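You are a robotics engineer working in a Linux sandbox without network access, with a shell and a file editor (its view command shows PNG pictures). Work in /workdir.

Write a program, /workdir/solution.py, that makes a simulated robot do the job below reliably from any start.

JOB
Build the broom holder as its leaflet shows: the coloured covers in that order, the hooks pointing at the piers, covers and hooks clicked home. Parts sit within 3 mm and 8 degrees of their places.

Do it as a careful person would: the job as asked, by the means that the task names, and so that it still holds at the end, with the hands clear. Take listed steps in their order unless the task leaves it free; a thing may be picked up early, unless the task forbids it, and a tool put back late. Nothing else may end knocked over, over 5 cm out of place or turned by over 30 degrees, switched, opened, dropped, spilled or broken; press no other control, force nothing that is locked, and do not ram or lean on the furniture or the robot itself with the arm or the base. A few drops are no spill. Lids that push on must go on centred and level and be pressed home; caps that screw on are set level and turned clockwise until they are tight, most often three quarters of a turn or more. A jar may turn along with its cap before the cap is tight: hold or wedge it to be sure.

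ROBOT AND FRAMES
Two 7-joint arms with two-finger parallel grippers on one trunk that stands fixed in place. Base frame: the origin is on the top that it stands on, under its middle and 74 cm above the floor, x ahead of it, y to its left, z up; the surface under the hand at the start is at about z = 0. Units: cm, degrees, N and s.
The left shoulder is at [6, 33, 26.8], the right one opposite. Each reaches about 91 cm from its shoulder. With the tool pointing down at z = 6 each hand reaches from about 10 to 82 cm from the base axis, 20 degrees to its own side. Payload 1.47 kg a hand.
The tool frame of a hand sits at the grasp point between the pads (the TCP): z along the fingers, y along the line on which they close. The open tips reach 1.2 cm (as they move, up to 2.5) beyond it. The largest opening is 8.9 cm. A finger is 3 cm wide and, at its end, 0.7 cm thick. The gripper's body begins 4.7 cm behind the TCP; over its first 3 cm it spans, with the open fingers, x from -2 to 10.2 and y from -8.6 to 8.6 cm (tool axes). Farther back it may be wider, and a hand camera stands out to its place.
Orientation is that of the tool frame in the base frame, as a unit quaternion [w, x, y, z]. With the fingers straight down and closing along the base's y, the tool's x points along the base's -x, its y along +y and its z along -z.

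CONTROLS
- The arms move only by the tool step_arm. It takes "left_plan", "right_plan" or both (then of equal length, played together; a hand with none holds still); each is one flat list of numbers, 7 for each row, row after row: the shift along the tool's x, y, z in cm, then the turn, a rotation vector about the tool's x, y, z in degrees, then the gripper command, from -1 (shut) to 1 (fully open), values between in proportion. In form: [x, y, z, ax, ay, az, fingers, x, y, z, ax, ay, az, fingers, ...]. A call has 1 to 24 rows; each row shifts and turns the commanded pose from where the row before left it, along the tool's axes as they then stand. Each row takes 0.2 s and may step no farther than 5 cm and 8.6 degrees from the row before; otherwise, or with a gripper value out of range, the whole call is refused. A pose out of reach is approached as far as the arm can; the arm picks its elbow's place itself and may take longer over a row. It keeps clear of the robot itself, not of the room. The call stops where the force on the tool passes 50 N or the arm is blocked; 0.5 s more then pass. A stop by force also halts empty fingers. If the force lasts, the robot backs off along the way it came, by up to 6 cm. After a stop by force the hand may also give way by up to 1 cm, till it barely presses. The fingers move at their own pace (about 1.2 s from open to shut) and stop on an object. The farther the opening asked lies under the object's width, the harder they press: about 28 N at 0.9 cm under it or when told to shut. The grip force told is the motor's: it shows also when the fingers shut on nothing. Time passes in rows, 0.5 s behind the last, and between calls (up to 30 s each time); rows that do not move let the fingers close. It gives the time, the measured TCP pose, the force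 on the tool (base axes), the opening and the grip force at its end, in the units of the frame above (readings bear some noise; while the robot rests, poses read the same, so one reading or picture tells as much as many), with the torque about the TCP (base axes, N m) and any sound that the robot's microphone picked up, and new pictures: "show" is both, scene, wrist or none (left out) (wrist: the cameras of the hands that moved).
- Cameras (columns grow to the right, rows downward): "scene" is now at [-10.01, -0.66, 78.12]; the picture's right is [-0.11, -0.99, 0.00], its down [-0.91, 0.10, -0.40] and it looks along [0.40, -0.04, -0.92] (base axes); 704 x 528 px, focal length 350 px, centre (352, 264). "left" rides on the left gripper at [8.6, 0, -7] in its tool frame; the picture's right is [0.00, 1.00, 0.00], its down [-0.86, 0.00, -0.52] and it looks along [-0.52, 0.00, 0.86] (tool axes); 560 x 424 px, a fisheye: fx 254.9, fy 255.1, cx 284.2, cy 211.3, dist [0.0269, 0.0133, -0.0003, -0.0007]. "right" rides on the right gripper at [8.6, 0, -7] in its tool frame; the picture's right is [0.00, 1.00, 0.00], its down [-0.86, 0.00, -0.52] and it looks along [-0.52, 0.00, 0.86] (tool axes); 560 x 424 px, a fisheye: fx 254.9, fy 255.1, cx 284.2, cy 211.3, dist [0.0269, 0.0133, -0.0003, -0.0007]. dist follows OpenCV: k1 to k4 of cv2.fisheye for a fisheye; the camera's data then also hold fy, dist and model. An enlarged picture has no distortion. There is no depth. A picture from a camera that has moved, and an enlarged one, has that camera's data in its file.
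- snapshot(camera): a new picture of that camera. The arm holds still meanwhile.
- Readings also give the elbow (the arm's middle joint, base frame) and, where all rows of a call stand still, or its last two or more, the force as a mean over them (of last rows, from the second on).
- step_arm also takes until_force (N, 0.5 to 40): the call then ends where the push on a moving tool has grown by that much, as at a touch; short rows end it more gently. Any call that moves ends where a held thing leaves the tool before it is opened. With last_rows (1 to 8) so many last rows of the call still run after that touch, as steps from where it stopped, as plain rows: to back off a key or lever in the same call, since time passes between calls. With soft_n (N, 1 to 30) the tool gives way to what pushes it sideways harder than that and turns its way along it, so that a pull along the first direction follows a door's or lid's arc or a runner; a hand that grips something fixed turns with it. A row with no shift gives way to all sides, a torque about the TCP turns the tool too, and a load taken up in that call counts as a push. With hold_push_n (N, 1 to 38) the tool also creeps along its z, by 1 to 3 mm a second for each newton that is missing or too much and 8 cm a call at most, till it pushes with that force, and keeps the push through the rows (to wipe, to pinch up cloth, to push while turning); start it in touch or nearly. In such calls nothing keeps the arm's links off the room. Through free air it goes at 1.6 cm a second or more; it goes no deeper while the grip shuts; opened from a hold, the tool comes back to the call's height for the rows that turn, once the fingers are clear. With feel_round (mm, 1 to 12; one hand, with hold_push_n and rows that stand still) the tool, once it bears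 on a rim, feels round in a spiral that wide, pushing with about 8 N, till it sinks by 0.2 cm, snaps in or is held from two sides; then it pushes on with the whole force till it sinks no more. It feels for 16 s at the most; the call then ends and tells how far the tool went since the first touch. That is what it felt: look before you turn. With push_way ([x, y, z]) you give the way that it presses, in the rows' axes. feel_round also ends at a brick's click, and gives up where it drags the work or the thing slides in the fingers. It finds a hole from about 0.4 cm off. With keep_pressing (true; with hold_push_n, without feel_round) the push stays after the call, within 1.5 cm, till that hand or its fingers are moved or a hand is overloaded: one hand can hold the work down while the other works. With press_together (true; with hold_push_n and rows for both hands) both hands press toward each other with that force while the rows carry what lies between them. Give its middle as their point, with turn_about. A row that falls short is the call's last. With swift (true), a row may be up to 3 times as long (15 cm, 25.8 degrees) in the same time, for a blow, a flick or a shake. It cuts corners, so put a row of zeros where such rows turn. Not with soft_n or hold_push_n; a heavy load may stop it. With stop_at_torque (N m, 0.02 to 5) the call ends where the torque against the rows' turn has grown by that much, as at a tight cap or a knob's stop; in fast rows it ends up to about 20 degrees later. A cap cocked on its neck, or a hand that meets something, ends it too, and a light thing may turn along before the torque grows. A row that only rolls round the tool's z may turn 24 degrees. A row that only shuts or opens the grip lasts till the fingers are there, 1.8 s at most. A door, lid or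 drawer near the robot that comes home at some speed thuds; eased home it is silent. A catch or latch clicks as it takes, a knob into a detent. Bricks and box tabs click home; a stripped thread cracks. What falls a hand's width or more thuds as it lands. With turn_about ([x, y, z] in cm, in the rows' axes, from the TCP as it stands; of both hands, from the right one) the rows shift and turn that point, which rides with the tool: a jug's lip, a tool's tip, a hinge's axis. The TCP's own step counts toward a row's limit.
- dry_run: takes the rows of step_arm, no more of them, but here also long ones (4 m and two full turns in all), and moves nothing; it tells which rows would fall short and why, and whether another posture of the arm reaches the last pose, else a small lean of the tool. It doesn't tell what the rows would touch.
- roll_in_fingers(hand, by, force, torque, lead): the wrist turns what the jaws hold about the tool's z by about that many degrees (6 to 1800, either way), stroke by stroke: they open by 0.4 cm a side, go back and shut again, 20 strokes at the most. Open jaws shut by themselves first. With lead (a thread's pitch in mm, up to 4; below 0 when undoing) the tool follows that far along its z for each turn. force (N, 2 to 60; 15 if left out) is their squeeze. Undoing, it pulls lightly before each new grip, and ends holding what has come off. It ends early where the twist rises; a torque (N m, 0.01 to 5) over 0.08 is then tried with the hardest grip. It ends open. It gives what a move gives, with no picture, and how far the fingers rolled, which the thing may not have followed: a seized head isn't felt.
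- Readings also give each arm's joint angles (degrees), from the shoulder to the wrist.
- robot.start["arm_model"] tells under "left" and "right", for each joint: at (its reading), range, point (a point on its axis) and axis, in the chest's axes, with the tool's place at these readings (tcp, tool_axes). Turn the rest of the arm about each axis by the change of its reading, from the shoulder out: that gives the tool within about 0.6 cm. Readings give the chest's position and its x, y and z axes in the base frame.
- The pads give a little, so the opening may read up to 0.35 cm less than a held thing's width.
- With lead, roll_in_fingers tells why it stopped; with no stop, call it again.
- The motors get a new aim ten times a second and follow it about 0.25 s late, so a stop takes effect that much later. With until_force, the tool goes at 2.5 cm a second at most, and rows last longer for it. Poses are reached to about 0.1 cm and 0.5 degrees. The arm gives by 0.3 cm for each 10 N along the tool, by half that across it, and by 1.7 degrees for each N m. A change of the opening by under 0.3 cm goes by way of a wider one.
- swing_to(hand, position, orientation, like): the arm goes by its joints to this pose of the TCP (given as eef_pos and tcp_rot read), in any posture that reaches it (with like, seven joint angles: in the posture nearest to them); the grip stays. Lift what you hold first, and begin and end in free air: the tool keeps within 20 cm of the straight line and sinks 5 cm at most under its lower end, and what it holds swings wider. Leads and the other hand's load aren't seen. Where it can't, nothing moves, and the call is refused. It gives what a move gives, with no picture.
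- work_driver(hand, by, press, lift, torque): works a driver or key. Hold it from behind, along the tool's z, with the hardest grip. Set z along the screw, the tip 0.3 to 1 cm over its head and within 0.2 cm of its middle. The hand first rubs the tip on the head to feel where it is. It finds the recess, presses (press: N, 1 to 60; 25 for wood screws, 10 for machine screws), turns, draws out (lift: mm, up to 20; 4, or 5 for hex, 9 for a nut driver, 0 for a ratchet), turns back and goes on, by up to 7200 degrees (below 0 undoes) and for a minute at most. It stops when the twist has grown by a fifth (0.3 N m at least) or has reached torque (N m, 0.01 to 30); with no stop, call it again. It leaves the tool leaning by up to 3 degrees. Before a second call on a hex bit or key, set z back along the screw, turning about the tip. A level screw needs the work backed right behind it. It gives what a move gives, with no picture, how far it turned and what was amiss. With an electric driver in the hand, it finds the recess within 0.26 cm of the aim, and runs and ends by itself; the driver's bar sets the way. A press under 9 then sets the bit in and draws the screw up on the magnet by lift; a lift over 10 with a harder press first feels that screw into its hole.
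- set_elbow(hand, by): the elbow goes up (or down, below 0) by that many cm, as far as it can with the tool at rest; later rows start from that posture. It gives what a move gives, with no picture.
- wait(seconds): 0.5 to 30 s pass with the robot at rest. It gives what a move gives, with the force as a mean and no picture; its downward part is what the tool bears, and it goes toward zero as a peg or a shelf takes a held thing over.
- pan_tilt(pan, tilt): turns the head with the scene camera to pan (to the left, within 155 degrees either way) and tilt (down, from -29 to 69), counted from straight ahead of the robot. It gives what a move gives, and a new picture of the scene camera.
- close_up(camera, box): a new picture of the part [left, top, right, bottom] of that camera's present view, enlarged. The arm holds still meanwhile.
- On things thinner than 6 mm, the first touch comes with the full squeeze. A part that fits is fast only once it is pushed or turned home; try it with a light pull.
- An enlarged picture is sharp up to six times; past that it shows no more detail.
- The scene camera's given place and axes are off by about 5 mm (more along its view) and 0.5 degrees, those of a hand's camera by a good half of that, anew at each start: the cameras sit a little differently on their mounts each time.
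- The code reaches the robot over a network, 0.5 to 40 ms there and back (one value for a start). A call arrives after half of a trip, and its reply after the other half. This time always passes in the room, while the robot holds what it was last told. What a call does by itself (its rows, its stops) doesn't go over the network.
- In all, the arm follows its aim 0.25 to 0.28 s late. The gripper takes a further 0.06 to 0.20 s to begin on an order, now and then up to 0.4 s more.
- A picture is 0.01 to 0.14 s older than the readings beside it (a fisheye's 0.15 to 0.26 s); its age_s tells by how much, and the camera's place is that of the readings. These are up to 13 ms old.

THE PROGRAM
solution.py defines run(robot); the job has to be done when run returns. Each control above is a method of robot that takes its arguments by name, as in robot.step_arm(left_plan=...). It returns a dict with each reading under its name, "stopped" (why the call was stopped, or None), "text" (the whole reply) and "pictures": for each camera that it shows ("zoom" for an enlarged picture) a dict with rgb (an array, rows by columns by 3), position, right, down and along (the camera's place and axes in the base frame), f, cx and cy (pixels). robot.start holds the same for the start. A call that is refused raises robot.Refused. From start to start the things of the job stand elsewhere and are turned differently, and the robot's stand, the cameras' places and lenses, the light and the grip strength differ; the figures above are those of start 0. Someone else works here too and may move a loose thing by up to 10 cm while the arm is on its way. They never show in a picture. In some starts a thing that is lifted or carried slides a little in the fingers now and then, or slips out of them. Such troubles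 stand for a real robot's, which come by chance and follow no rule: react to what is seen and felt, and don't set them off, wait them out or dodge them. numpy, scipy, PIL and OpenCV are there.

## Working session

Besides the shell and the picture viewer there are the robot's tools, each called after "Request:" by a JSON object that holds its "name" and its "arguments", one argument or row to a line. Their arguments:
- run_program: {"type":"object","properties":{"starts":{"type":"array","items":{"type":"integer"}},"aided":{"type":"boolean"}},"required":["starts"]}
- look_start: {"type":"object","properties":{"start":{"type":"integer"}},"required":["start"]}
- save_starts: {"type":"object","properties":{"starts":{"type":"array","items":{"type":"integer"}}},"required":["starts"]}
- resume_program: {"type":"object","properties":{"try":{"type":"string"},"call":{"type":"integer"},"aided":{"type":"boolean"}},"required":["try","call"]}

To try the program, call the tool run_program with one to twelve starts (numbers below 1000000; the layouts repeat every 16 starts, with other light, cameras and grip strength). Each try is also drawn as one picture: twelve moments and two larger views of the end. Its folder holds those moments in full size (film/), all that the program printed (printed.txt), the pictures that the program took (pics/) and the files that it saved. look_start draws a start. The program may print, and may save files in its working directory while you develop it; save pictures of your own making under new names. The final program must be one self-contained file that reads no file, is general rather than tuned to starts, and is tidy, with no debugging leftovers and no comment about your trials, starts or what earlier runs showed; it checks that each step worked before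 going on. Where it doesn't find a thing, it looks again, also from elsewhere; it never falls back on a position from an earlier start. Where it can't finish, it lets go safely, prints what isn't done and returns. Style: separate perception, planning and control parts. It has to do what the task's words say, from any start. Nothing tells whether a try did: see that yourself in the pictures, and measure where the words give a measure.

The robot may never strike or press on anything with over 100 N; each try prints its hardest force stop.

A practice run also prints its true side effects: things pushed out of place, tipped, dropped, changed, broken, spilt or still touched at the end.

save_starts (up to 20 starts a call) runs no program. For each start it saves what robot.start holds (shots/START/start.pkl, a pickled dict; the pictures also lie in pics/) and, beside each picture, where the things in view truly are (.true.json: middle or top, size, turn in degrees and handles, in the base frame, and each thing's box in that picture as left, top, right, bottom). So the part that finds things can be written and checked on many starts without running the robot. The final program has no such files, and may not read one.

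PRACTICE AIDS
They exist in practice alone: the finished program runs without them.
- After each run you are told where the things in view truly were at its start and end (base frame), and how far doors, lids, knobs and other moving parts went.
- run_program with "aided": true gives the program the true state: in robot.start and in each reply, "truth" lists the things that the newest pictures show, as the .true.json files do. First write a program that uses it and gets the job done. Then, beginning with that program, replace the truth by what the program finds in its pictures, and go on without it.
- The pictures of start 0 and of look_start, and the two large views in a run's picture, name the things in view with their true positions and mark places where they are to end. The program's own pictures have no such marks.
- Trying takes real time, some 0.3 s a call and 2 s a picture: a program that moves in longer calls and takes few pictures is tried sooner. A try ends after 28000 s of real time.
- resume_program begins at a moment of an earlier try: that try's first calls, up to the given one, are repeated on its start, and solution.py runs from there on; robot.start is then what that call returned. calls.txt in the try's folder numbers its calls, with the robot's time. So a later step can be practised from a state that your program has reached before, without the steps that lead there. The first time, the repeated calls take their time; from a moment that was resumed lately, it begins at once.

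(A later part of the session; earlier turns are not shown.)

```bash
cd /workdir; grep -n "SOCKET_Y\|PIER_Y" solution.py; sed -n 1,330p solution.py
```

```text
151:PIER_XS, PIER_Y, SOCKET_Y = (-16.0, -8.0, 0.0, 8.0, 16.0), 1.4, -3.0
155:    + [block((x - 0.75, x + 0.75), (PIER_Y - 1.9, PIER_Y + 1.9), (PLATE_Z, PIER_Z)) for x in PIER_XS]
156:    + [drum(0.4, PIER_Z, PIN_Z, x, PIER_Y, corners=8) for x in PIER_XS[1:]],
159:    + [(rectangle(0.52, 0.52, PLATE_Z, x, SOCKET_Y), Z, 1) for x in PIER_XS]
160:    + [(ring(0.415, PLATE_Z, x, PIER_Y), Z, 1) for x in AXLE_XS])
198:             [shift(x, PIER_Y, 2.0) for x in AXLE_XS], 1.2, False)
200:               [shift(x, PIER_Y, PLATE_Z) for x in AXLE_XS], PIN_Z - PLATE_Z, False)
202:              [shift(x + 1.5, PIER_Y, PIER_Z) for x in AXLE_XS], PIN_Z - PIER_Z, True)
205:             [shift(x, SOCKET_Y, 2.1) for x in PIER_XS], 1.1, True)
"""Builds the broom holder as its leaflet shows: axles, rollers, covers and hooks, in that order.

Perception fits the edges of known shapes to the hand cameras' pictures and keeps a model of the table.  Planning picks
the views, the grips and the arms' routes in that model.  Control moves one hand at a time, checks each step by sight,
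touch and sound, and looks again wherever something is not as expected.
"""

import contextlib
import functools
import heapq
import itertools
from collections import Counter
from dataclasses import dataclass

import cv2
import numpy as np
from scipy import ndimage
from scipy.spatial import ConvexHull
from scipy.spatial.transform import Rotation

# --------------------------------------------------------------------------
# Geometry.  Poses are 4 x 4 matrices; units are cm, degrees and newtons.
# --------------------------------------------------------------------------

X, Y, Z = np.eye(3)


def unit(v):
    return v / np.linalg.norm(v, axis=-1, keepdims=True)


def shift(*p):
    T = np.eye(4)
    T[:3, 3] = p
    return T


def turn(axis, degrees=1.0):
    """The turn about an axis; with no angle given, the axis is a rotation vector."""
    T = np.eye(4)
    T[:3, :3] = cv2.Rodrigues(np.radians(degrees) * np.asarray(axis, float))[0]
    return T


def frame(x, y, z, origin):
    T = shift(*origin)
    T[:3, :3] = np.column_stack([x, y, z])
    return T


def inverse(T):
    return frame(*T[:3, :3], -T[:3, :3].T @ T[:3, 3])


def carry(T, points):
    return np.asarray(points, float) @ T[:3, :3].T + T[:3, 3]


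def nudge(T, d):
    """T shifted by d[:3] and turned about its own origin by d[3:], both in the outer axes."""
    out = turn(d[3:]) @ T
    out[:3, 3] = T[:3, 3] + d[:3]
    return out


def difference(A, B):
    """The nudge that takes B to A."""
    spin = Rotation.from_matrix(A[:3, :3] @ B[:3, :3].T).as_rotvec(degrees=True)
    return np.concatenate([A[:3, 3] - B[:3, 3], spin])


def gap(A, B):
    """Distance and angle between two poses."""
    d = difference(A, B)
    return np.linalg.norm(d[:3]), np.linalg.norm(d[3:])


def heading(v):
    return np.degrees(np.arctan2(v[1], v[0]))


def ring(radius, z, x=0.0, y=0.0, corners=24):
    a = np.linspace(0, 2 * np.pi, corners, endpoint=False)
    return np.column_stack([x + radius * np.cos(a), y + radius * np.sin(a), np.full(corners, z)])


def rectangle(half_x, half_y, z, x=0.0, y=0.0):
    return np.array([[x + i * half_x, y + j * half_y, z] for i, j in ((-1, -1), (1, -1), (1, 1), (-1, 1))])


class Solid:
    """A convex body, known by its corners and by the planes that bound it."""

    def __init__(self, corners, planes=None):
        self.corners = np.asarray(corners, float)
        if planes is None:
            planes = np.unique(ConvexHull(self.corners).equations.round(5), axis=0)
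        self.planes = planes

    def at(self, T):
        return Solid(carry(T, self.corners), self.planes @ inverse(T))

    def clearance(self, points):
        """How far the points lie outside (a lower bound; negative inside)."""
        return (points @ self.planes[:, :3].T + self.planes[:, 3]).max(-1)

    def meets(self, origin, rays, reach=np.inf):
        """Whether origin + t * ray is inside for some t between 0 and reach."""
        height = self.planes[:, :3] @ origin + self.planes[:, 3]
        slope = rays @ self.planes[:, :3].T
        t = -height / np.where(np.abs(slope) < 1e-9, 1e-9, slope)
        first = np.where(slope < 0, t, 0).max(1)
        last = np.where(slope < 0, np.inf, t).min(1)
        return np.maximum(first, 0) < np.minimum(last, reach)


def block(xs, ys, zs, bevel=0.0):
    corners = np.array(list(itertools.product(xs, ys, zs)), float)
    if bevel:
        inward = bevel * np.sign(corners.mean(0) - corners)
        corners = np.vstack([corners + inward * (1 - axis) for axis in np.eye(3)])
    return Solid(corners)


def drum(radius, z0, z1, x=0.0, y=0.0, bevel=0.0, corners=24):
    levels = [(radius, z0 + bevel), (radius, z1 - bevel)]
    if bevel:
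        levels += [(radius - bevel, z0), (radius - bevel, z1)]
    return Solid(np.vstack([ring(r, z, x, y, corners) for r, z in levels]))


def placed(solids, T):
    return [solid.at(T) for solid in solids]


# --------------------------------------------------------------------------
# Models: the kit, what stands round it, and the gripper
# --------------------------------------------------------------------------

class Shape:
    """Convex solids, the contrast of their outline (None: unused) and outlines marked on their faces."""

    def __init__(self, solids, contrast, marks=()):
        self.solids, self.contrast, self.marks = solids, contrast, list(marks)
        self.corners = np.vstack([solid.corners for solid in solids])
        self.middle = (self.corners.min(0) + self.corners.max(0)) / 2


# The rail's x runs from the pier that has no stud to the far end, its y from the sockets to the piers.
PLATE_HALF, PLATE_Z, PIER_Z, PIN_Z = (17.5, 4.2), 3.2, 6.0, 6.9
PIER_XS, PIER_Y, SOCKET_Y = (-16.0, -8.0, 0.0, 8.0, 16.0), 1.4, -3.0
AXLE_XS = tuple(x - 3.0 for x in PIER_XS[1:])
RAIL = Shape(
    [block((-19.5, 19.5), (-4.8, 4.8), (0, 1.8)), block((-17.5, 17.5), (-4.2, 4.2), (1.8, PLATE_Z))]
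    + [block((x - 0.75, x + 0.75), (PIER_Y - 1.9, PIER_Y + 1.9), (PLATE_Z, PIER_Z)) for x in PIER_XS]
    + [drum(0.4, PIER_Z, PIN_Z, x, PIER_Y, corners=8) for x in PIER_XS[1:]],
    None,
    [(rectangle(*PLATE_HALF, PLATE_Z), Z, -1)]
    + [(rectangle(0.52, 0.52, PLATE_Z, x, SOCKET_Y), Z, 1) for x in PIER_XS]
    + [(ring(0.415, PLATE_Z, x, PIER_Y), Z, 1) for x in AXLE_XS])

# Each part's origin is the middle of its underside as it is fitted; a hook's nose points along y.
AXLE = Shape([drum(0.4, 0, 4.9, bevel=0.12)], 0, [(ring(0.28, 4.9), Z, 0), (ring(0.28, 0), -Z, 0)])
ROLLER = Shape([drum(1.7, 0, 2.72, bevel=0.1, corners=32)], 1,
               [(ring(0.44, 2.6), Z, 1), (ring(0.44, 0.12), -Z, 1)])
COVER = Shape([block((-2.38, 2.38), (-1.88, 1.88), (0, 1.1), 0.03)], 0,
              [(ring(0.47, z, x), side, 1) for x in (-1.5, 1.5) for z, side in ((1.1, Z), (0.0, -Z))])
COVER_TOP = rectangle(2.38, 1.88, 1.1)
COLOURS = ('red', 'yellow', 'green', 'blue')
HOOK_COLLAR = block((-0.8, 0.8), (-0.8, 0.8), (1.1, 1.43), 0.08)
HOOK = Shape([Solid(np.vstack([rectangle(0.39, 0.39, 0), rectangle(0.5, 0.5, 0.14), rectangle(0.5, 0.5, 1.1)])),
              HOOK_COLLAR,
              block((-0.56, 0.56), (-0.4, 0.4), (1.35, 4.3), 0.09),
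              block((-0.56, 0.56), (-0.4, 1.48), (3.78, 4.5), 0.09)], 1)


@dataclass(eq=False)
class Kind:
    """What all parts of one sort have in common."""

    name: str
    shape: Shape
    symmetries: np.ndarray  # the poses that map the part onto itself
    pinches: tuple  # the axes along which fingers may close on it
    rests: tuple  # the turns in which it may be put down, each with a cost
    seats: list  # where it goes, in the rail's frame
    entry: float  # how far above its seat it first meets the rail
    clicks: bool


def symmetries(shape, spins):
    flip = shift(*shape.middle) @ turn(X, 180) @ shift(*-shape.middle)
    return np.array([turn(Z, 360 * k / spins) @ end for end in (np.eye(4), flip) for k in range(spins)])


UPRIGHT = np.eye(4)
AXLES = Kind('axle', AXLE, symmetries(AXLE, 18), (Y, Z), ((turn(X, 90), 0),),
             [shift(x, PIER_Y, 2.0) for x in AXLE_XS], 1.2, False)
ROLLERS = Kind('roller', ROLLER, symmetries(ROLLER, 18), (Y,), ((UPRIGHT, 0),),
               [shift(x, PIER_Y, PLATE_Z) for x in AXLE_XS], PIN_Z - PLATE_Z, False)
COVERS = Kind('cover', COVER, symmetries(COVER, 2), (Y, X), ((UPRIGHT, 0),),
              [shift(x + 1.5, PIER_Y, PIER_Z) for x in AXLE_XS], PIN_Z - PIER_Z, True)
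HOOKS = Kind('hook', HOOK, np.array([UPRIGHT]), (X, -X, Y, -Y, Z, -Z),
             ((turn(X, -1.5), 0), (turn(X, 98), 1.0), (turn(X, -75), 1.2), (turn(Y, 94), 2.0), (turn(Y, -94), 2.0)),
             [shift(x, SOCKET_Y, 2.1) for x in PIER_XS], 1.1, True)
STEPS = (AXLES, ROLLERS, COVERS, HOOKS)

# By the material that a search goes for: the tint by which it shows from near, and the kinds made of it.
MATERIALS = {'black': ('dark', (HOOKS, ROLLERS)), **{colour: (colour, (COVERS,)) for colour in COLOURS},
             'steel': ('steel', (AXLES,))}

CLOTH_COLOURS, CLOTH_Z = ('red', 'yellow', 'green'), 5.0
TRAY_HALF, TRAY_FLOOR, TRAY_RIM = np.array([13.96, 9.96]), 0.4, 1.4
RACK_X, RACK_AXLE_YS = -9.5, (-6.6, -2.2, 2.2, 6.6)


def tray_shape(racks, hole):
    """A tray with racks, each given by its x, its height and the y of its holes."""
    x, y = TRAY_HALF
    solids = [block((-x, x), (-y, y), (0, TRAY_FLOOR))]
    for s in (-1, 1):
        solids += [block((s * (x - 0.3), s * x), (-y, y), (0, TRAY_RIM)),
                   block((-x, x), (s * (y - 0.3), s * y), (0, TRAY_RIM))]
        solids += [block((s * (x - 0.65), s * x), (t * (y - 0.65), t * y), (0, TRAY_RIM)) for t in (-1, 1)]
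    marks = [(rectangle(x - 0.15, y - 0.15, TRAY_RIM), Z, 1)]
    for x, z, ys in racks:
        solids.append(block((x - 1.1, x + 1.1), (ys[0] - 1.1, ys[-1] + 1.1), (0, z)))
        marks += [(rectangle(1.1, ys[-1] + 1.1, z, x), Z, -1)] + [(rectangle(hole, hole, z, x, y), Z, 1) for y in ys if hole]
    return Shape(solids, None, marks)


AXLE_TRAY = tray_shape([(RACK_X, 1.8, RACK_AXLE_YS)], 0)
HOOK_TRAY = tray_shape([(-10.0, 1.6, (-5, 0, 5)), (-4.5, 1.6, (-2.5, 2.5))], 0.55)
TRAYS = (AXLE_TRAY, HOOK_TRAY)

# The leaflet's origin is the middle of its lower edge; it leans back along x.  SHEET has x to the reader's right.
SHEET, SHEET_SIZE = turn(Y, 30) @ frame(-Y, Z, -X, (0, 21, 0)), np.array([42.0, 29.7])
SHEET_CORNERS = carry(SHEET, rectangle(*SHEET_SIZE / 2, 0, *SHEET_SIZE / 2))
LEAFLET = Shape([Solid(np.vstack([SHEET_CORNERS, SHEET_CORNERS[2:] * [1.1, 1, 0]]))], None,
                [(SHEET_CORNERS, SHEET[:3, 2], 0)])

# Kept clear of, in the leaflet's frame: the walls behind and beside the table, and the shelf above it.
ROOM = [block((17, 60), (-150, 150), (0, 120)), block((-120, 60), (-150, -86), (0, 120)),
        block((-4, 60), (-150, 150), (64, 120))]

OVERHANG = block((-13, 8), (-3, 3), (8, 12))
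HEAD_STAND = [drum(6.0, 0, 8.5, corners=12), OVERHANG, block((-9, 2.5), (-4, 4), (12, 75))]


def finger_tip(width):
    """How far the finger tips reach beyond the TCP at this opening."""
    return np.sqrt(5.5 ** 2 - (width / 2 - 0.9) ** 2) - 2.99


@functools.lru_cache(maxsize=None)
def finger_solids(width):
    tip, inner = finger_tip(width), width / 2
    outer = max(5.5, inner + 4.2)
    solids = []
    for s in (-1, 1):
        link = ((inner + 0.3, 3.7), (inner + 1.7, 3.7), (outer, 6.5), (outer, 8.0), (inner + 0.3, 8.0))
        solids += [block((-1.5, 1.5), (s * inner, s * (inner + 0.7)), (tip - 4.2, tip)),
                   block((-0.9, 0.9), (s * (inner + 0.5), s * (inner + 1.4)), (tip - 4.6, tip - 1.1)),
                   Solid([[x, s * y, tip - back] for x in (-1.2, 1.2) for y, back in link])]
    return solids


PALM = [Solid(np.vstack([rectangle(2.0, 5.2, -4.7), rectangle(3.3, 5.2, -9.0), rectangle(3.8, 4.4, -14.5)])),
        block((-5.6, -2.5), (-1.5, 1.5), (-11.7, -7.7)),
        block((-1.3, 1.3), (-1.3, 1.3), (-2.5, 0.1)).at(shift(8.6, 0, -7) @ turn(Y, -31.2)),
        Solid([[x, y, z - dz] for x, z in ((3, -11.0), (8.6, -7.8)) for y in (-1, 1) for dz in (0, 1.2)])]


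def skin(solid, spacing):
    """Points spread over a solid's surface."""
    points = [solid.corners]
    for a, b, c in solid.corners[ConvexHull(solid.corners).simplices]:
        n = int(np.ceil(max(np.linalg.norm(b - a), np.linalg.norm(c - a), np.linalg.norm(c - b)) / spacing))
        points.append([a + (b - a) * i / n + (c - a) * j / n for i in range(n + 1) for j in range(n + 1 - i)])
    points = np.vstack(points)
    return points[np.unique(np.round(points / spacing), axis=0, return_index=True)[1]]


@functools.lru_cache(maxsize=None)
def finger_points(width):
    """Points on the fingers, closest together at the tips."""
    fine, coarse = (np.vstack([skin(solid, spacing) for solid in finger_solids(width)]) for spacing in (0.45, 1.1))
    return np.vstack([fine[fine[:, 2] > finger_tip(width) - 1.6], coarse])


PALM_POINTS = np.vstack([skin(solid, 1.6) for solid in PALM])


# --------------------------------------------------------------------------
# Perception 1: pictures, and fitting the edges of a known shape to them
# --------------------------------------------------------------------------

class Lens:
    """A pinhole or fisheye lens; points are in the camera's own frame."""

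    def __init__(self, picture):
        self.f = np.array([picture['f'], picture.get('fy', picture['f'])])
        self.centre = np.array([picture['cx'], picture['cy']]) - 0.5
        self.bend = np.append(np.asarray(picture['dist'])[3::-1], 1.0) if picture.get('model') == 'fisheye' else None

    def project(self, points):
        if self.bend is None:
            return self.f * points[..., :2] / np.maximum(points[..., 2:], 1e-3) + self.centre
        aside = np.linalg.norm(points[..., :2], axis=-1, keepdims=True) + 1e-9
        angle = np.minimum(np.arctan2(aside, points[..., 2:]), 1.6)
        return self.f * angle * np.polyval(self.bend, angle ** 2) * points[..., :2] / aside + self.centre

    def rays(self, pixels):
        flat = (pixels - self.centre) / self.f
        if self.bend is not None:
            angle = radius = np.linalg.norm(flat, axis=-1, keepdims=True) + 1e-9
            for _ in range(6):
                angle = radius / np.polyval(self.bend, angle ** 2)
            flat = flat * np.tan(np.minimum(angle, 1.5)) / radius
        return np.concatenate([flat, np.ones_like(flat[..., :1])], -1)


class HandCamera:
    """What is known of a hand's camera: its pose on the tool, and the hue that it sees on the table."""

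    def __init__(self, picture, tool):
        along = unit(np.array(picture['along']))
        down = unit(np.cross(along, picture['right']))
        self.mount = self.given = inverse(tool) @ frame(np.cross(down, along), down, along, picture['position'])
        self.lens, self.size = Lens(picture), np.array(picture['rgb'].shape[1::-1])
```

```bash
cd /workdir; cat src/j_job.py
```

```text
# --------------------------------------------------------------------------
# Control 3: picking, fitting and checking, in the order of the leaflet
# --------------------------------------------------------------------------

class Job(Scout):
    """Builds the holder."""

    HOVER = 0.35  # how far above the first contact a guarded descent begins
    AIMS = np.vstack([np.zeros((2, 3)), ring(0.17, 0, corners=6)[[0, 3, 1, 4, 2, 5]]])  # the tries at a seat
    PATIENCE = 9000.0  # seconds on the robot's clock

    def __init__(self, robot):
        super().__init__(robot)
        self.failed = []  # the tool poses of the picks that have not worked
        self.mislaid = []  # parts to be looked for, near their last poses
        self.unsure = True  # whether the table has to be surveyed
        self.tries_left = 0  # to fit the part that is held, before it is put down
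        self.vain_searches = 0  # since a part was last gripped
        self.presses = Counter()

    # ---- picking

    def approach(self, part, target):
        """Bring a hand to where it can see a part and take it with a grip that suits the target."""
        source = lying_site(self.world, part)
        plans = plan_picks(self.nearest_first(part.middle), part.kind, source, target)
        fresh = (plan for plan in plans if not any((np.array(gap(plan[2][1], T)) < (0.6, 12)).all() for T in self.failed))
        for hand, grip, path, postures in itertools.islice(fresh, 12):
            hand.set_opening(source.opening(path[1], grip.width))
            if self.go(hand, path[0], postures[0]) and hand.can_glide(path[1:]):
                return hand, grip, path
        return None

    def confirm(self, hand, part):
        """See that a part still lies where it was found; gives the small move by which it is off."""
        view, others = hand.view(part.middle, 4.5), self.world.near(part.middle, 12, part)
        self.world.allow_for_cloth([view], part.middle, part.material)
        guess = slid([view], part.kind.shape, part.pose, 0.5, others)
        T, share = fit_shape([view], part.kind.shape, guess, level_doubt(0.3, 0.01, 3), (0.25, 0.12, 0.06), others)
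        if share < 0.5:
            self.mislay(part)
            raise Setback(f'the {part.name} was not where it had been')
        move, part.pose = T @ inverse(part.pose), T
        return move

    def mislay(self, part):
        self.world.loose.remove(part)
        self.mislaid.append(part)

    def pick(self, part, hand, grip, path):
        """Take the part from where the hand hovers, and lift it clear."""
        self.failed.append(path[1])
        back, at, lifted = self.confirm(hand, part) @ path
        if gap(back, hand.aim)[0] > 0.1:
            hand.swing(back)
        hand.glide(at, 0.5, until_force=6.0)
        reached, wide = gap(hand.tool, at)[0] < 0.45, hand.opening
        self.unsure |= not reached
        if reached and grip.width < 1.0 and lies_flat(part.kind.shape, part.pose):
            hand.glide(shift(0, 0, -0.4) @ hand.aim, 0.05, until_force=1.5)
        if reached:
            hand.set_opening(0)
        if not reached or abs(hand.width - grip.width) > min(0.35, 0.3 * grip.width):
            hand.set_opening(wide)
            hand.glide(back, 1.0)
            self.mislay(part)
            raise Setback(f'the {part.name} was not gripped')
        self.failed.pop()
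        self.vain_searches = 0
        held = inverse(grip.pose)
        off = difference(inverse(hand.tool) @ at @ held, held) * [1, 0, 1, 0, 1, 0]
        self.world.loose.remove(part)
        hand.load, hand.held_width = Part(part.kind, nudge(held, off), part.colour), hand.width
        hand.glide(lifted, 0.5, until_force=25.0)

    def poise(self, part, spot, move=np.zeros(3)):
        """Bring a hand to a part, to set its shut finger tips on a spot; gives the hand and its path, if there is one."""
        for hand in self.nearest_first(spot):
            for _, path, postures in itertools.islice(touching_ways(self.world, hand, part, spot, move), 4):
                hand.set_opening(0)
                if self.go(hand, path[0], postures[0]) and hand.can_glide(path[1:]):
                    return hand, path
        return None, None

    def free_up(self, part):
        """Get a part that lies hemmed in into the open: push it from behind, or else draw it along by its top."""
        for behind, spot, move in ways_to_free(self.world, part):
            hand, path = self.poise(part, spot, move)
            if not hand:
                continue
            back, at, end = self.confirm(hand, part) @ path
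            if behind and not hand.glide(at, 0.5, until_force=4.0):
                hand.glide(end, 0.35, until_force=4.0)
            elif not behind and not hand.glide(at @ shift(0, 0, -1.2), 0.5, until_force=4.0):
                hand.glide(at @ shift(0, 0, 0.3), 0.15, until_force=2.0)
                hand.glide(shift(*move) @ hand.aim, 0.35, hold_push_n=4.0, push_way=(-at[2, :3]).tolist())
                hand.aim = hand.tool
            hand.glide(shift(*back[:3, 3] - at[:3, 3] - 0.1 * move) @ hand.aim, 1.0)
            part.pose = shift(*0.6 * move) @ part.pose
            self.mislay(part)
            raise Setback(f'the {part.name} lay too tight to be gripped')

    # ---- carrying

    def sight_load(self, hand, lower=None):
        """Measure how the part sits in the fingers; a touch may suggest how much lower it is than thought."""
        guess, kind = hand.tool @ hand.load.pose, hand.load.kind
        view = hand.view(carry(guess, kind.shape.middle), 4.0)
        guess = view.tool @ hand.load.pose
        hand.load.pose = inverse(view.tool) @ find_load(view, kind, guess, None if lower is None else guess[2, 3] - lower)

    def bring(self, hand, site, suits=lambda pose: True):
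        """Carry the load to above the best of a site's poses, one that suits if there is any; gives that pose."""
        held = hand.load.pose
        for leeway in site.leeways:
            some, others = itertools.tee(itertools.islice(site.ways(hand, inverse(held), hand.width, leeway), 16))
            ways = itertools.chain((way for way in some if suits(way[1][1] @ held)), others)
            for _, (back, at, lifted), postures in itertools.islice(ways, 6):
                if self.go(hand, lifted, postures[2]) and hand.can_glide([at, back]):
                    return at @ held
        raise NoWay(f'there is no way to bring the {hand.load.name} to its place')

    def deliver(self, hand, site, **wishes):
        """Bring the load to a site and measure it there; plans anew if it has slid in the fingers."""
        for _ in range(3):
            held = hand.load.pose
            pose = self.bring(hand, site, **wishes)
            self.sight_load(hand)
            if alike(hand.load.kind, held, hand.load.pose, 0.3, 5):
                break
        return pose

    def let_go(self, hand, site):
        """Open the fingers and draw them back along themselves."""
        opening = site.opening(hand.tool, hand.width)
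        hand.load = None
        hand.set_opening(opening)
        tips = carry(hand.aim, finger_points(hand.width))[:, 2].min()
        hand.glide(hand.aim @ shift(0, 0, -max((CRUISE - tips) / -hand.aim[2, 2], 4.0)), 1.0)

    def put_down(self, hand, site):
        """Set the load down at a resting site."""
        part = hand.load
        pose = self.deliver(hand, site, suits=lambda T: leads_on(self.world, self.hands, Part(part.kind, T, part.colour)))
        goal = pose @ inverse(part.pose)
        hand.swing(shift(0, 0, 1.0) @ goal)
        hand.glide(shift(0, 0, -0.8) @ goal, 0.15, until_force=2.5)
        self.let_go(hand, site)
        self.mislaid.append(Part(part.kind, pose, part.colour))

    def set_down_here(self, hand):
        """Lower the load till it touches something, and let go."""
        part = hand.load
        hand.glide(shift(0, 0, -hand.aim[2, 3]) @ hand.aim, 0.4, until_force=2.5)
        hand.load = None
        hand.set_opening(hand.width + 1.5)
        self.mislaid.append(Part(part.kind, hand.tool @ part.pose, part.colour))
        self.rise(hand)

    def get_rid(self, hand):
        """Put the load down somewhere, as well as the grip on it allows."""
        part = Part(hand.load.kind, hand.tool @ hand.load.pose)
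        rests = (*part.kind.rests, (facing_down(0) @ hand.load.pose, 3.0))
        try:
            self.put_down(hand, resting_site(self.world, [hand], part, rests))
        except NoWay:
            self.set_down_here(hand)

    # ---- fitting

    def push(self, hand, goal, clicks, forces=(4.0, 7.0, 10.0)):
        """Lower the hand in ever firmer touches till it is at the goal or a part snaps; gives its height above the goal.

        The hand stays bearing lightly on a part that has snapped, so that it does not pull it out again.
        """
        before = self.link.clicks
        for force in forces:
            hand.glide(shift(0, 0, -0.5) @ goal, 0.2, until_force=force)
            above = hand.tool[2, 3] - goal[2, 3]
            if self.link.clicks > before:
                hand.glide(shift(0, 0, -0.15) @ hand.aim)
                return 0.0
            if above < 0.15 and not clicks:
                break
        return above

    def insert(self, hand):
        """Fit the load to one of its seats."""
        world, part, kind = self.world, hand.load, hand.load.kind
        pose = self.deliver(hand, seat_site(world, part))
        held = part.pose
        for aside in self.AIMS:
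            pose = self.sight_rail(hand) @ pose
            goal = shift(*aside) @ pose @ inverse(part.pose)
            hover = shift(0, 0, kind.entry + self.HOVER) @ goal
            if not hand.swing(hover):
                raise Setback(f'the {part.name} did not get to its seat')
            clicks = self.link.clicks
            above = self.push(hand, goal, kind.clicks)
            if abs(above - 0.05) < 0.42 and (self.link.clicks > clicks or not kind.clicks or aside.any()):
                break
            self.rise(hand, 0.5)
            self.sight_load(hand, above - kind.entry if above > 0.5 else None)
            if not alike(kind, held, part.pose, 0.8, 10):
                raise Setback(f'the {part.name} slid in the fingers')
        else:
            self.tries_left = 0
            raise Setback(f'the {part.name} did not go in')
        self.let_go(hand, seat_site(world, part))
        part.pose = min(world.seats_for(kind, part.colour), key=lambda seat: misfit(kind, world.rail @ seat, pose)[0])
        world.fitted.append(part)
        self.check_fit(hand, part, [hand.view(carry(world.rail, part.middle), 4.5)])

    def sits_home(self, views, part):
        """Whether a fitted part is seen in its seat."""
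        seat = self.world.rail @ part.pose
        others = self.world.near(seat[:3, 3], 14, part)
        T, share = fit_shape(views, part.kind.shape, seat, [0.1, 0.1, 0.3, 2, 2, 3], (0.3, 0.15, 0.08), others)
        return share > 0.45 and alike(part.kind, T, seat, 0.25, 6)

    def unseat(self, part):
        """Take it that a fitted part lies somewhere near its seat."""
        self.world.fitted.remove(part)
        self.mislaid.append(Part(part.kind, self.world.rail @ part.pose, part.colour))

    def check_fit(self, hand, part, views):
        """See a part in its seat; if these views do not show it there, it has to be looked for."""
        if not self.sits_home(views, part):
            self.unseat(part)
            self.sight_rail(hand)
            raise Setback(f'the {part.name} is not seen in its seat')

    def press(self, part):
        """Press a fitted part down with the shut finger tips, and feel that it is as low as it should be."""
        self.presses[part] += 1
        seated = Part(part.kind, self.world.rail @ part.pose)
        hand, path = self.poise(seated, top_of(seated))
        if hand:
            back, at, _ = self.sight_rail(hand) @ path
            above = self.push(hand, shift(0, 0, -0.1) @ at, True, (4.0, 8.0, 12.0)) if hand.swing(shift(0, 0, 1.5) @ at) else 0
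            hand.glide(back)
            if above > 0.5:
                self.unseat(part)
                raise Setback(f'the {part.name} stands too high')

    def unclicked(self):
        """The covers and hooks that may not have snapped home, the likeliest first."""
        parts = [part for part in self.world.fitted[::-1] if part.kind.clicks]
        return sorted(parts, key=self.presses.__getitem__) if self.link.clicks < len(parts) else []

    # ---- the order of the work

    def fetch(self, kind):
        """Pick up the handiest part of a kind; if none can go straight to its seat, lay one down afresh or make room."""
        world = self.world
        parts = sorted((part for part in world.loose if part.kind is kind),
                       key=lambda part: (world.floor(part.middle) < PLATE_Z, abs(part.pose[2, 2]) < 0.9, -part.middle[1]))
        for part in parts:
            plan = self.approach(part, seat_site(world, part))
            if plan:
                self.tries_left = 2
                return self.pick(part, *plan)
        for rests, part in itertools.product((kind.rests[:1], kind.rests[1:]), parts):
            site = resting_site(world, self.hands, part, rests)
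            plan = self.approach(part, site)
            if plan:
                self.pick(part, *plan)
                return self.put_down(plan[0], site)
        self.failed.clear()
        for part in parts:
            if world.floor(part.middle) == 0 or np.ptp(carry(part.pose, kind.shape.corners)[:, 2]) < 3.0:
                self.free_up(part)
        world.loose = [part for part in world.loose if part.kind is not kind]
        self.unsure = True
        self.vain_searches += 1
        raise Setback(f'no {kind.name} is found that can be gripped')

    def look_for(self, part):
        """Look for a part round its last pose; if it is not there, the whole table has to be surveyed."""
        lacking = self.world.lacking(part.kind, part.colour)
        self.inspect(part.middle, part.material)
        self.unsure |= self.world.lacking(part.kind, part.colour) >= lacking > 0

    def check_all(self):
        """See all covers and hooks in their seats; they keep the rollers and axles in theirs."""
        hand = self.nearest_first(self.world.rail[:3, 3])[0]
        views = self.rail_views(hand)
        self.world.rail = align_rail(views, self.world.assembly(), self.world.rail, 0.8)[0]
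        for part in [part for part in self.world.fitted if part.kind.clicks]:
            self.check_fit(hand, part, views)

    def advance(self):
        """Do the next thing that the job needs; tells whether it is done."""
        world = self.world
        hand = next((hand for hand in self.hands if hand.load), None)
        kind = next((kind for kind in STEPS if world.seats_for(kind)), None)
        to_press = [part for part in self.unclicked() if self.presses[part] < 2]
        if hand and self.tries_left:
            self.tries_left -= 1
            self.insert(hand)
        elif hand:
            self.get_rid(hand)
        elif self.mislaid:
            self.look_for(self.mislaid.pop())
        elif self.unsure:
            self.survey()
            self.unsure = False
        elif to_press:
            self.press(to_press[0])
        elif kind:
            self.fetch(kind)
        else:
            self.check_all()
            return True
        return False

    def build(self):
        self.begin()
        setbacks = 0
        while setbacks < 40 and self.vain_searches <= len(self.ASIDE) and self.link.readings['t'] < self.PATIENCE:
            try:
                if self.advance():
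                    return
            except (Setback, self.link.robot.Refused) as setback:
                print(f'Trying again: {setback}.')
                setbacks += 1
                if isinstance(setback, Slip):
                    self.mislaid.append(self.world.fallen(setback.part))

    def finish(self):
        """Let go of everything, clear the hands away and tell what is not done."""
        for hand in self.hands:
            if hand.load:
                with contextlib.suppress(Setback):
                    self.get_rid(hand)
        for hand in list(self.busy):
            self.park(hand)
        for kind in STEPS:
            if self.world.seats_for(kind):
                print(f'Not done: {len(self.world.seats_for(kind))} of the {kind.name}s are not fitted.')
        if self.unclicked():
            print('Not done: not all covers and hooks were heard to click home.')


def run(robot):
    job = Job(robot)
    try:
        job.build()
    finally:
        job.finish()
```

Request:
{"name": "run_program", "arguments": {
  "starts": [1026,1012,1013,1014],
  "aided": false
}}

```text
start 1026: the program ran to its end; ended at 902 s after 567 calls; force stops 0; side effects: none; picture: runs/039_start1026/film.png
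truly, at the start (base frame, cm): holder rail middle [36.8, -18.7, 3.5], turned -88.0 degrees; steel axle middle [28.3, 20.1, 2.9], turned -90.0 degrees; rubber roller middle [47.5, -4.6, 1.4], turned 90.0 degrees; steel axle middle [28.3, 15.7, 2.9], turned -90.0 degrees; rubber roller middle [49.8, -12.1, 1.4], turned 157.0 degrees; steel axle middle [28.3, 11.3, 2.9], turned -90.0 degrees; rubber roller middle [14.6, 22.2, 1.4], turned 46.0 degrees; steel axle middle [28.3, 6.9, 2.9], turned -90.0 degrees; rubber roller middle [11.3, 9.3, 1.4], turned -171.0 degrees; red cover middle [46.3, -57.7, 1.0], turned -62.0 degrees; yellow cover middle [47.3, -47.3, 1.0], turned -90.0 degrees; green cover middle [40.3, -55.7, 1.0], turned -90.0 degrees; blue cover middle [40.3, -47.3, 1.0], turned -90.0 degrees; cloth hook middle [23.2, -39.1, 2.3], turned -59.0 degrees; cloth hook middle [17.8, -52.8, 2.3], turned -10.0 degrees; cloth hook middle [29.3, -59.4, 2.7], turned -126.0 degrees
truly, at the end (base frame, cm): holder rail middle [36.7, -18.7, 3.5], turned -88.0 degrees; steel axle middle [37.8, -7.7, 4.5], turned -177.0 degrees; rubber roller middle [38.3, -23.8, 4.6], turned 79.0 degrees; steel axle middle [38.1, -15.7, 4.5], turned -118.0 degrees; rubber roller middle [38.6, -31.7, 4.6], turned 86.0 degrees; steel axle middle [38.3, -23.7, 4.5], turned -99.0 degrees; rubber roller middle [37.8, -7.8, 4.6], turned 18.0 degrees; steel axle middle [38.6, -31.7, 4.5], turned -58.0 degrees; rubber roller middle [38.0, -15.7, 4.6], turned 102.0 degrees; red cover middle [37.8, -9.2, 6.6], turned -88.0 degrees; yellow cover middle [38.1, -17.2, 6.6], turned -88.0 degrees; green cover middle [38.4, -25.2, 6.6], turned 92.0 degrees; blue cover middle [38.6, -33.2,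 6.6], turned -88.0 degrees; cloth hook middle [33.6, -2.8, 4.4], turned -88.0 degrees; cloth hook middle [34.1, -18.8, 4.4], turned -88.0 degrees; cloth hook middle [34.4, -26.8, 4.4], turned -88.0 degrees

start 1012: the program ran to its end; ended at 941 s after 579 calls; force stops 0; side effects: none; picture: runs/039_start1012/film.png
truly, at the start (base frame, cm): holder rail middle [27.0, -0.1, 3.5], turned -89.0 degrees; steel axle middle [18.3, 40.1, 2.9], turned -90.0 degrees; rubber roller middle [17.5, 18.6, 1.4], turned -6.0 degrees; steel axle middle [18.3, 35.7, 2.9], turned -90.0 degrees; rubber roller middle [36.9, 1.4, 1.4], turned -94.0 degrees; steel axle middle [18.3, 31.3, 2.9], turned -90.0 degrees; rubber roller middle [36.8, 51.1, 1.4], turned -145.0 degrees; steel axle middle [18.3, 26.9, 2.9], turned -90.0 degrees; rubber roller middle [39.2, 28.4, 1.8], turned 37.0 degrees; red cover middle [37.3, -35.7, 1.0], turned -90.0 degrees; yellow cover middle [37.3, -27.3, 1.0], turned -90.0 degrees; green cover middle [30.3, -35.7, 1.0], turned -90.0 degrees; blue cover middle [28.1, -26.7, 1.0], turned 33.0 degrees; cloth hook middle [16.3, -23.7, 1.5], turned -123.0 degrees; cloth hook middle [10.6, -22.9, 2.3], turned -153.0 degrees; cloth hook middle [19.6, -40.1, 2.7], turned -79.0 degrees
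truly, at the end (base frame, cm): holder rail middle [27.0, -0.3, 3.5], turned -89.0 degrees; steel axle middle [28.6, -13.3, 4.5], turned 161.0 degrees; rubber roller middle [28.3, 2.7, 4.6], turned -14.0 degrees; steel axle middle [28.4, 2.7, 4.5], turned -180.0 degrees; rubber roller middle [28.5, -5.2, 4.6], turned -125.0 degrees; steel axle middle [28.5, -5.2, 4.5], turned -158.0 degrees; rubber roller middle [28.2, 10.8, 4.6], turned 166.0 degrees; steel axle middle [28.2, 10.8, 4.5], turned -139.0 degrees; rubber roller middle [28.6, -13.3, 4.6], turned -52.0 degrees; red cover middle [28.3, 9.2, 6.6], turned -89.0 degrees; yellow cover middle [28.4, 1.2, 6.6], turned -89.0 degrees; green cover middle [28.5, -6.8, 6.6], turned -89.0 degrees; blue cover middle [28.7, -14.8, 6.6], turned 91.0 degrees; cloth hook middle [24.6, -16.3, 4.4], turned -88.0 degrees; cloth hook middle [24.5, -8.3, 4.4], turned -89.0 degrees; cloth hook middle [24.4, -0.3, 4.4], turned -89.0 degrees

start 1013: the program ran to its end; ended at 904 s after 566 calls; force stops 0; side effects: none; picture: runs/039_start1013/film.png
truly, at the start (base frame, cm): holder rail middle [37.8, -9.0, 3.5], turned -90.0 degrees; steel axle middle [27.3, 29.7, 2.9], turned -90.0 degrees; rubber roller middle [24.3, 8.0, 1.4], turned -140.0 degrees; steel axle middle [27.3, 25.3, 2.9], turned -90.0 degrees; rubber roller middle [46.8, 3.8, 1.4], turned -23.0 degrees; steel axle middle [27.2, 20.9, 2.9], turned -90.0 degrees; rubber roller middle [21.1, 28.9, 1.4], turned -129.0 degrees; steel axle middle [27.2, 16.5, 2.9], turned -90.0 degrees; rubber roller middle [41.7, 31.0, 1.8], turned -132.0 degrees; red cover middle [45.8, -49.7, 1.0], turned 78.0 degrees; yellow cover middle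 [53.7, -37.2, 0.6], turned -89.0 degrees; green cover middle [39.9, -46.9, 1.0], turned -91.0 degrees; blue cover middle [38.4, -40.3, 1.0], turned -108.0 degrees; cloth hook middle [26.1, -29.2, 2.3], turned 153.0 degrees; cloth hook middle [17.6, -46.0, 0.8], turned -145.0 degrees; cloth hook middle [25.9, -50.4, 2.7], turned 93.0 degrees
truly, at the end (base frame, cm): holder rail middle [37.8, -9.1, 3.5], turned -90.0 degrees; steel axle middle [39.2, 1.9, 4.5], turned -158.0 degrees; rubber roller middle [39.3, -14.2, 4.6], turned -132.0 degrees; steel axle middle [39.2, -6.2, 4.5], turned -161.0 degrees; rubber roller middle [39.3, -22.2, 4.6], turned -97.0 degrees; steel axle middle [39.3, -14.2, 4.5], turned -140.0 degrees; rubber roller middle [39.2, -6.2, 4.6], turned 140.0 degrees; steel axle middle [39.3, -22.1, 4.5], turned -100.0 degrees; rubber roller middle [39.2, 1.9, 4.6], turned 18.0 degrees; red cover middle [39.2, 0.4, 6.6], turned 91.0 degrees; yellow cover middle [39.2, -7.6, 6.6], turned -90.0 degrees; green cover middle [39.3, -15.6, 6.6], turned -90.0 degrees; blue cover middle [39.3, -23.6, 6.6], turned -90.0 degrees; cloth hook middle [35.1, 6.8, 4.4], turned -90.0 degrees; cloth hook middle [35.3, -25.2, 4.4], turned -89.0 degrees; cloth hook middle [35.2, -17.2, 4.4], turned -90.0 degrees
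Trying again: the roller was not gripped.

start 1014: the program ran to its end; ended at 837 s after 526 calls; force stops 0; side effects: none; picture: runs/039_start1014/film.png
truly, at the start (base frame, cm): holder rail middle [34.8, -9.1, 3.5], turned 126.0 degrees; steel axle middle [28.3, 30.1, 2.9], turned -90.0 degrees; rubber roller middle [14.6, 23.2, 1.4], turned -10.0 degrees; steel axle middle [28.3, 25.7, 2.9], turned -90.0 degrees; rubber roller middle [16.7, 13.7, 1.4], turned 97.0 degrees; steel axle middle [28.3, 21.3, 2.9], turned -90.0 degrees; rubber roller middle [43.0, 31.5, 1.8], turned 7.0 degrees; steel axle middle [28.3, 16.9, 2.9], turned -90.0 degrees; rubber roller middle [36.2, 29.8, 1.8], turned 63.0 degrees; red cover middle [56.7, -48.1, 0.6], turned -71.0 degrees; yellow cover middle [58.5, -35.6, 0.6], turned -143.0 degrees; green cover middle [40.4, -45.4, 1.0], turned -89.0 degrees; blue cover middle [39.7, -34.3, 1.0], turned 84.0 degrees; cloth hook middle [24.2, -36.8, 1.4], turned 104.0 degrees; cloth hook middle [28.1, -41.5, 2.8], turned -89.0 degrees; cloth hook middle [25.4, -45.7, 2.7], turned 104.0 degrees
truly, at the end (base frame, cm): holder rail middle [34.8, -9.2, 3.5], turned 125.0 degrees; steel axle middle [40.0, -19.0, 4.5], turned 13.0 degrees; rubber roller middle [26.2, 0.6, 4.6], turned -21.0 degrees; steel axle middle [35.4, -12.5, 4.5], turned -4.0 degrees; rubber roller middle [40.0, -19.1, 4.6], turned -124.0 degrees; steel axle middle [26.2, 0.6, 4.5], turned -164.0 degrees; rubber roller middle [35.4, -12.5, 4.6], turned 13.0 degrees; steel axle middle [30.8, -5.9, 4.5], turned -107.0 degrees; rubber roller middle [30.8, -6.0, 4.6], turned 70.0 degrees; red cover middle [39.1, -17.8, 6.6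], turned -55.0 degrees; yellow cover middle [34.5, -11.2, 6.6], turned -55.0 degrees; green cover middle [29.9, -4.7, 6.6], turned -55.0 degrees; blue cover middle [25.3, 1.9, 6.6], turned 125.0 degrees; cloth hook middle [46.2, -20.8, 4.4], turned 125.0 degrees; cloth hook middle [32.4, -1.1, 4.4], turned 126.0 degrees; cloth hook middle [41.6, -14.2, 4.4], turned 125.0 degrees
```

View /workdir/runs/039_start1026/film.png

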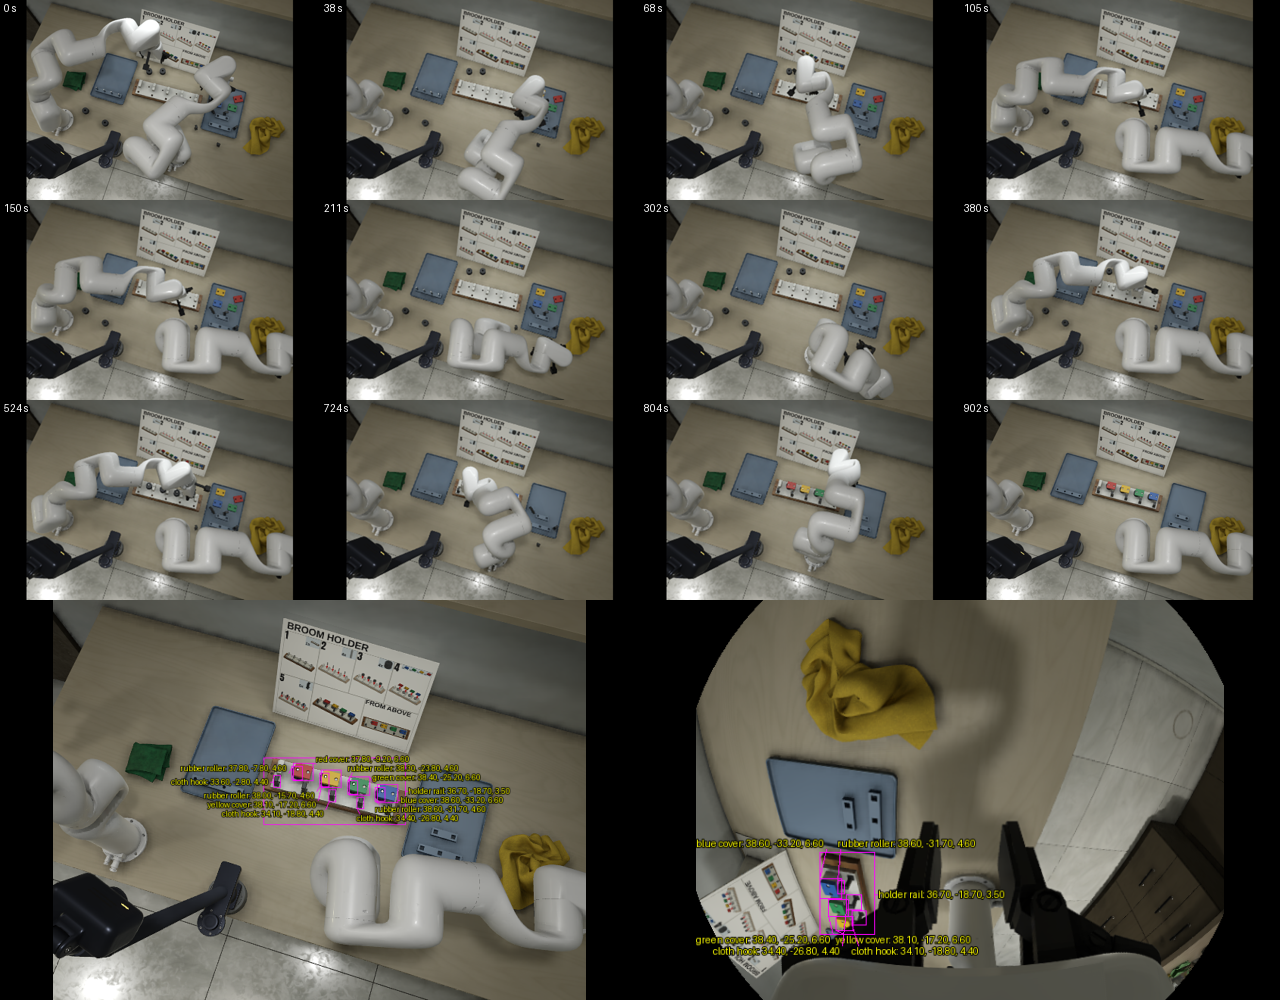

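View /workdir/runs/039_start1014/film.png

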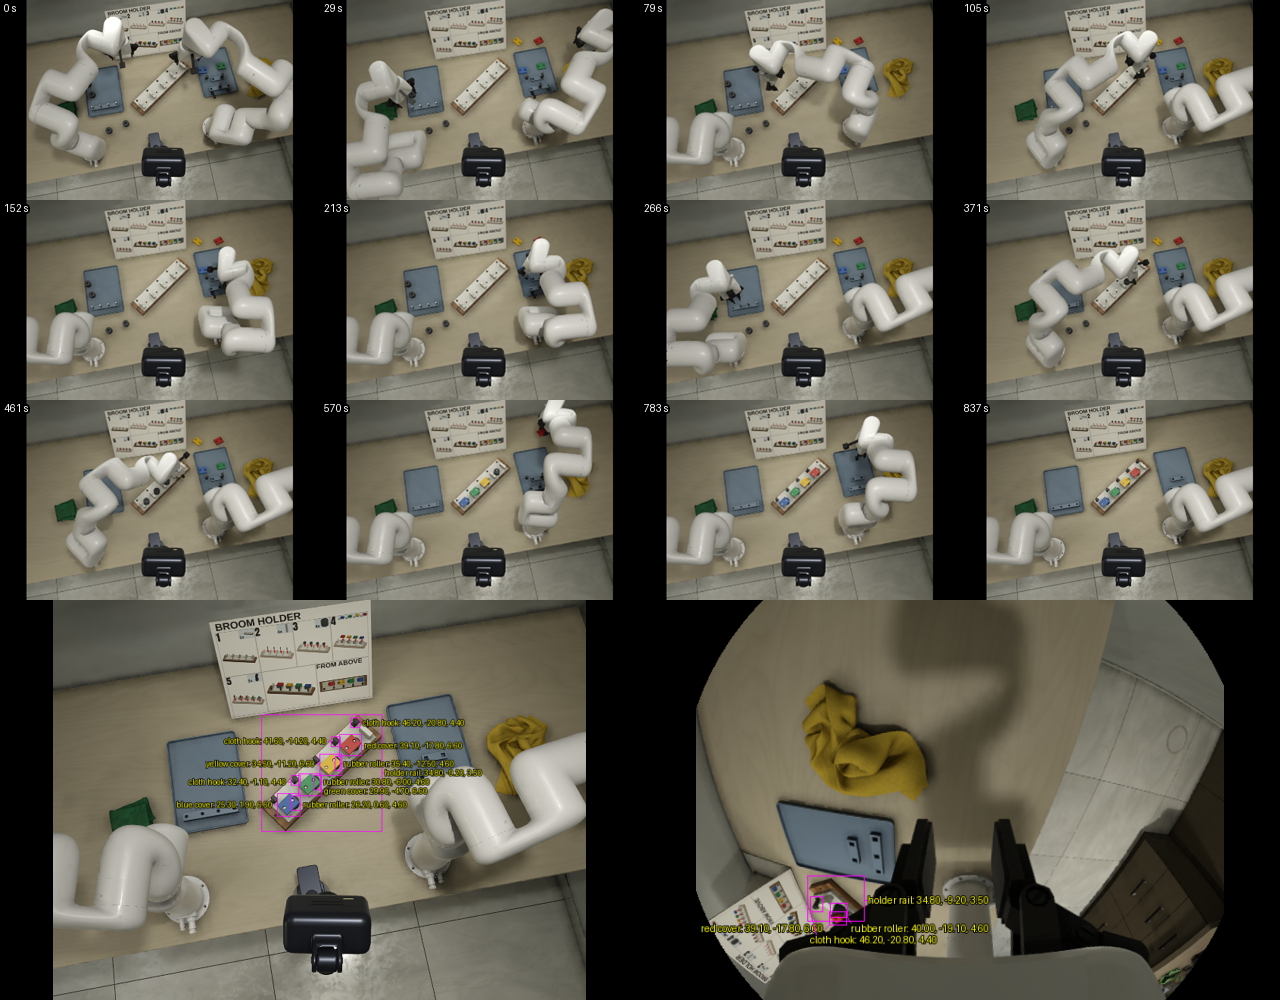

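```bash
cd /workdir; ls runs/039_start1026 runs/039_start1026/film; for s in 1026 1012 1013 1014; do echo == $s; cat runs/039_start$s/printed.txt; done
```

```text
runs/039_start1026:
calls.txt
film
film.png
pics
printed.txt
solution.py

runs/039_start1026/film:
00_0s.png
01_38s.png
02_68s.png
03_105s.png
04_150s.png
05_211s.png
06_302s.png
07_380s.png
08_524s.png
09_724s.png
10_804s.png
11_902s.png
== 1026
== 1012
== 1013
Trying again: the roller was not gripped.
== 1014
```

```bash
cd /workdir; cat > dev/ends.py <<'E'
import sys, glob, cv2, numpy as np
rows=[]
for d in sys.argv[1:]:
    fs=sorted(glob.glob(d+'/pics/*.png'), key=lambda f:int(f.split('/')[-1].split('_')[0]))
    print(d, len(fs), fs[-3:])
    ims=[cv2.resize(cv2.imread(f),(560,424)) for f in fs[-3:]]
    row=np.hstack(ims); cv2.putText(row,d,(5,20),0,0.7,(0,255,255),2); rows.append(row)
cv2.imwrite('pics/a.png',np.vstack(rows))
E
timeout 60 python3 dev/ends.py runs/039_start1026 runs/039_start1012 runs/039_start1013 runs/039_start1014
```

```text
runs/039_start1026 121 ['runs/039_start1026/pics/610_zoom.png', 'runs/039_start1026/pics/613_zoom.png', 'runs/039_start1026/pics/617_zoom.png']
runs/039_start1012 122 ['runs/039_start1012/pics/623_zoom.png', 'runs/039_start1012/pics/626_zoom.png', 'runs/039_start1012/pics/629_zoom.png']
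runs/039_start1013 135 ['runs/039_start1013/pics/608_zoom.png', 'runs/039_start1013/pics/611_zoom.png', 'runs/039_start1013/pics/614_zoom.png']
runs/039_start1014 123 ['runs/039_start1014/pics/566_zoom.png', 'runs/039_start1014/pics/569_zoom.png', 'runs/039_start1014/pics/573_zoom.png']
```

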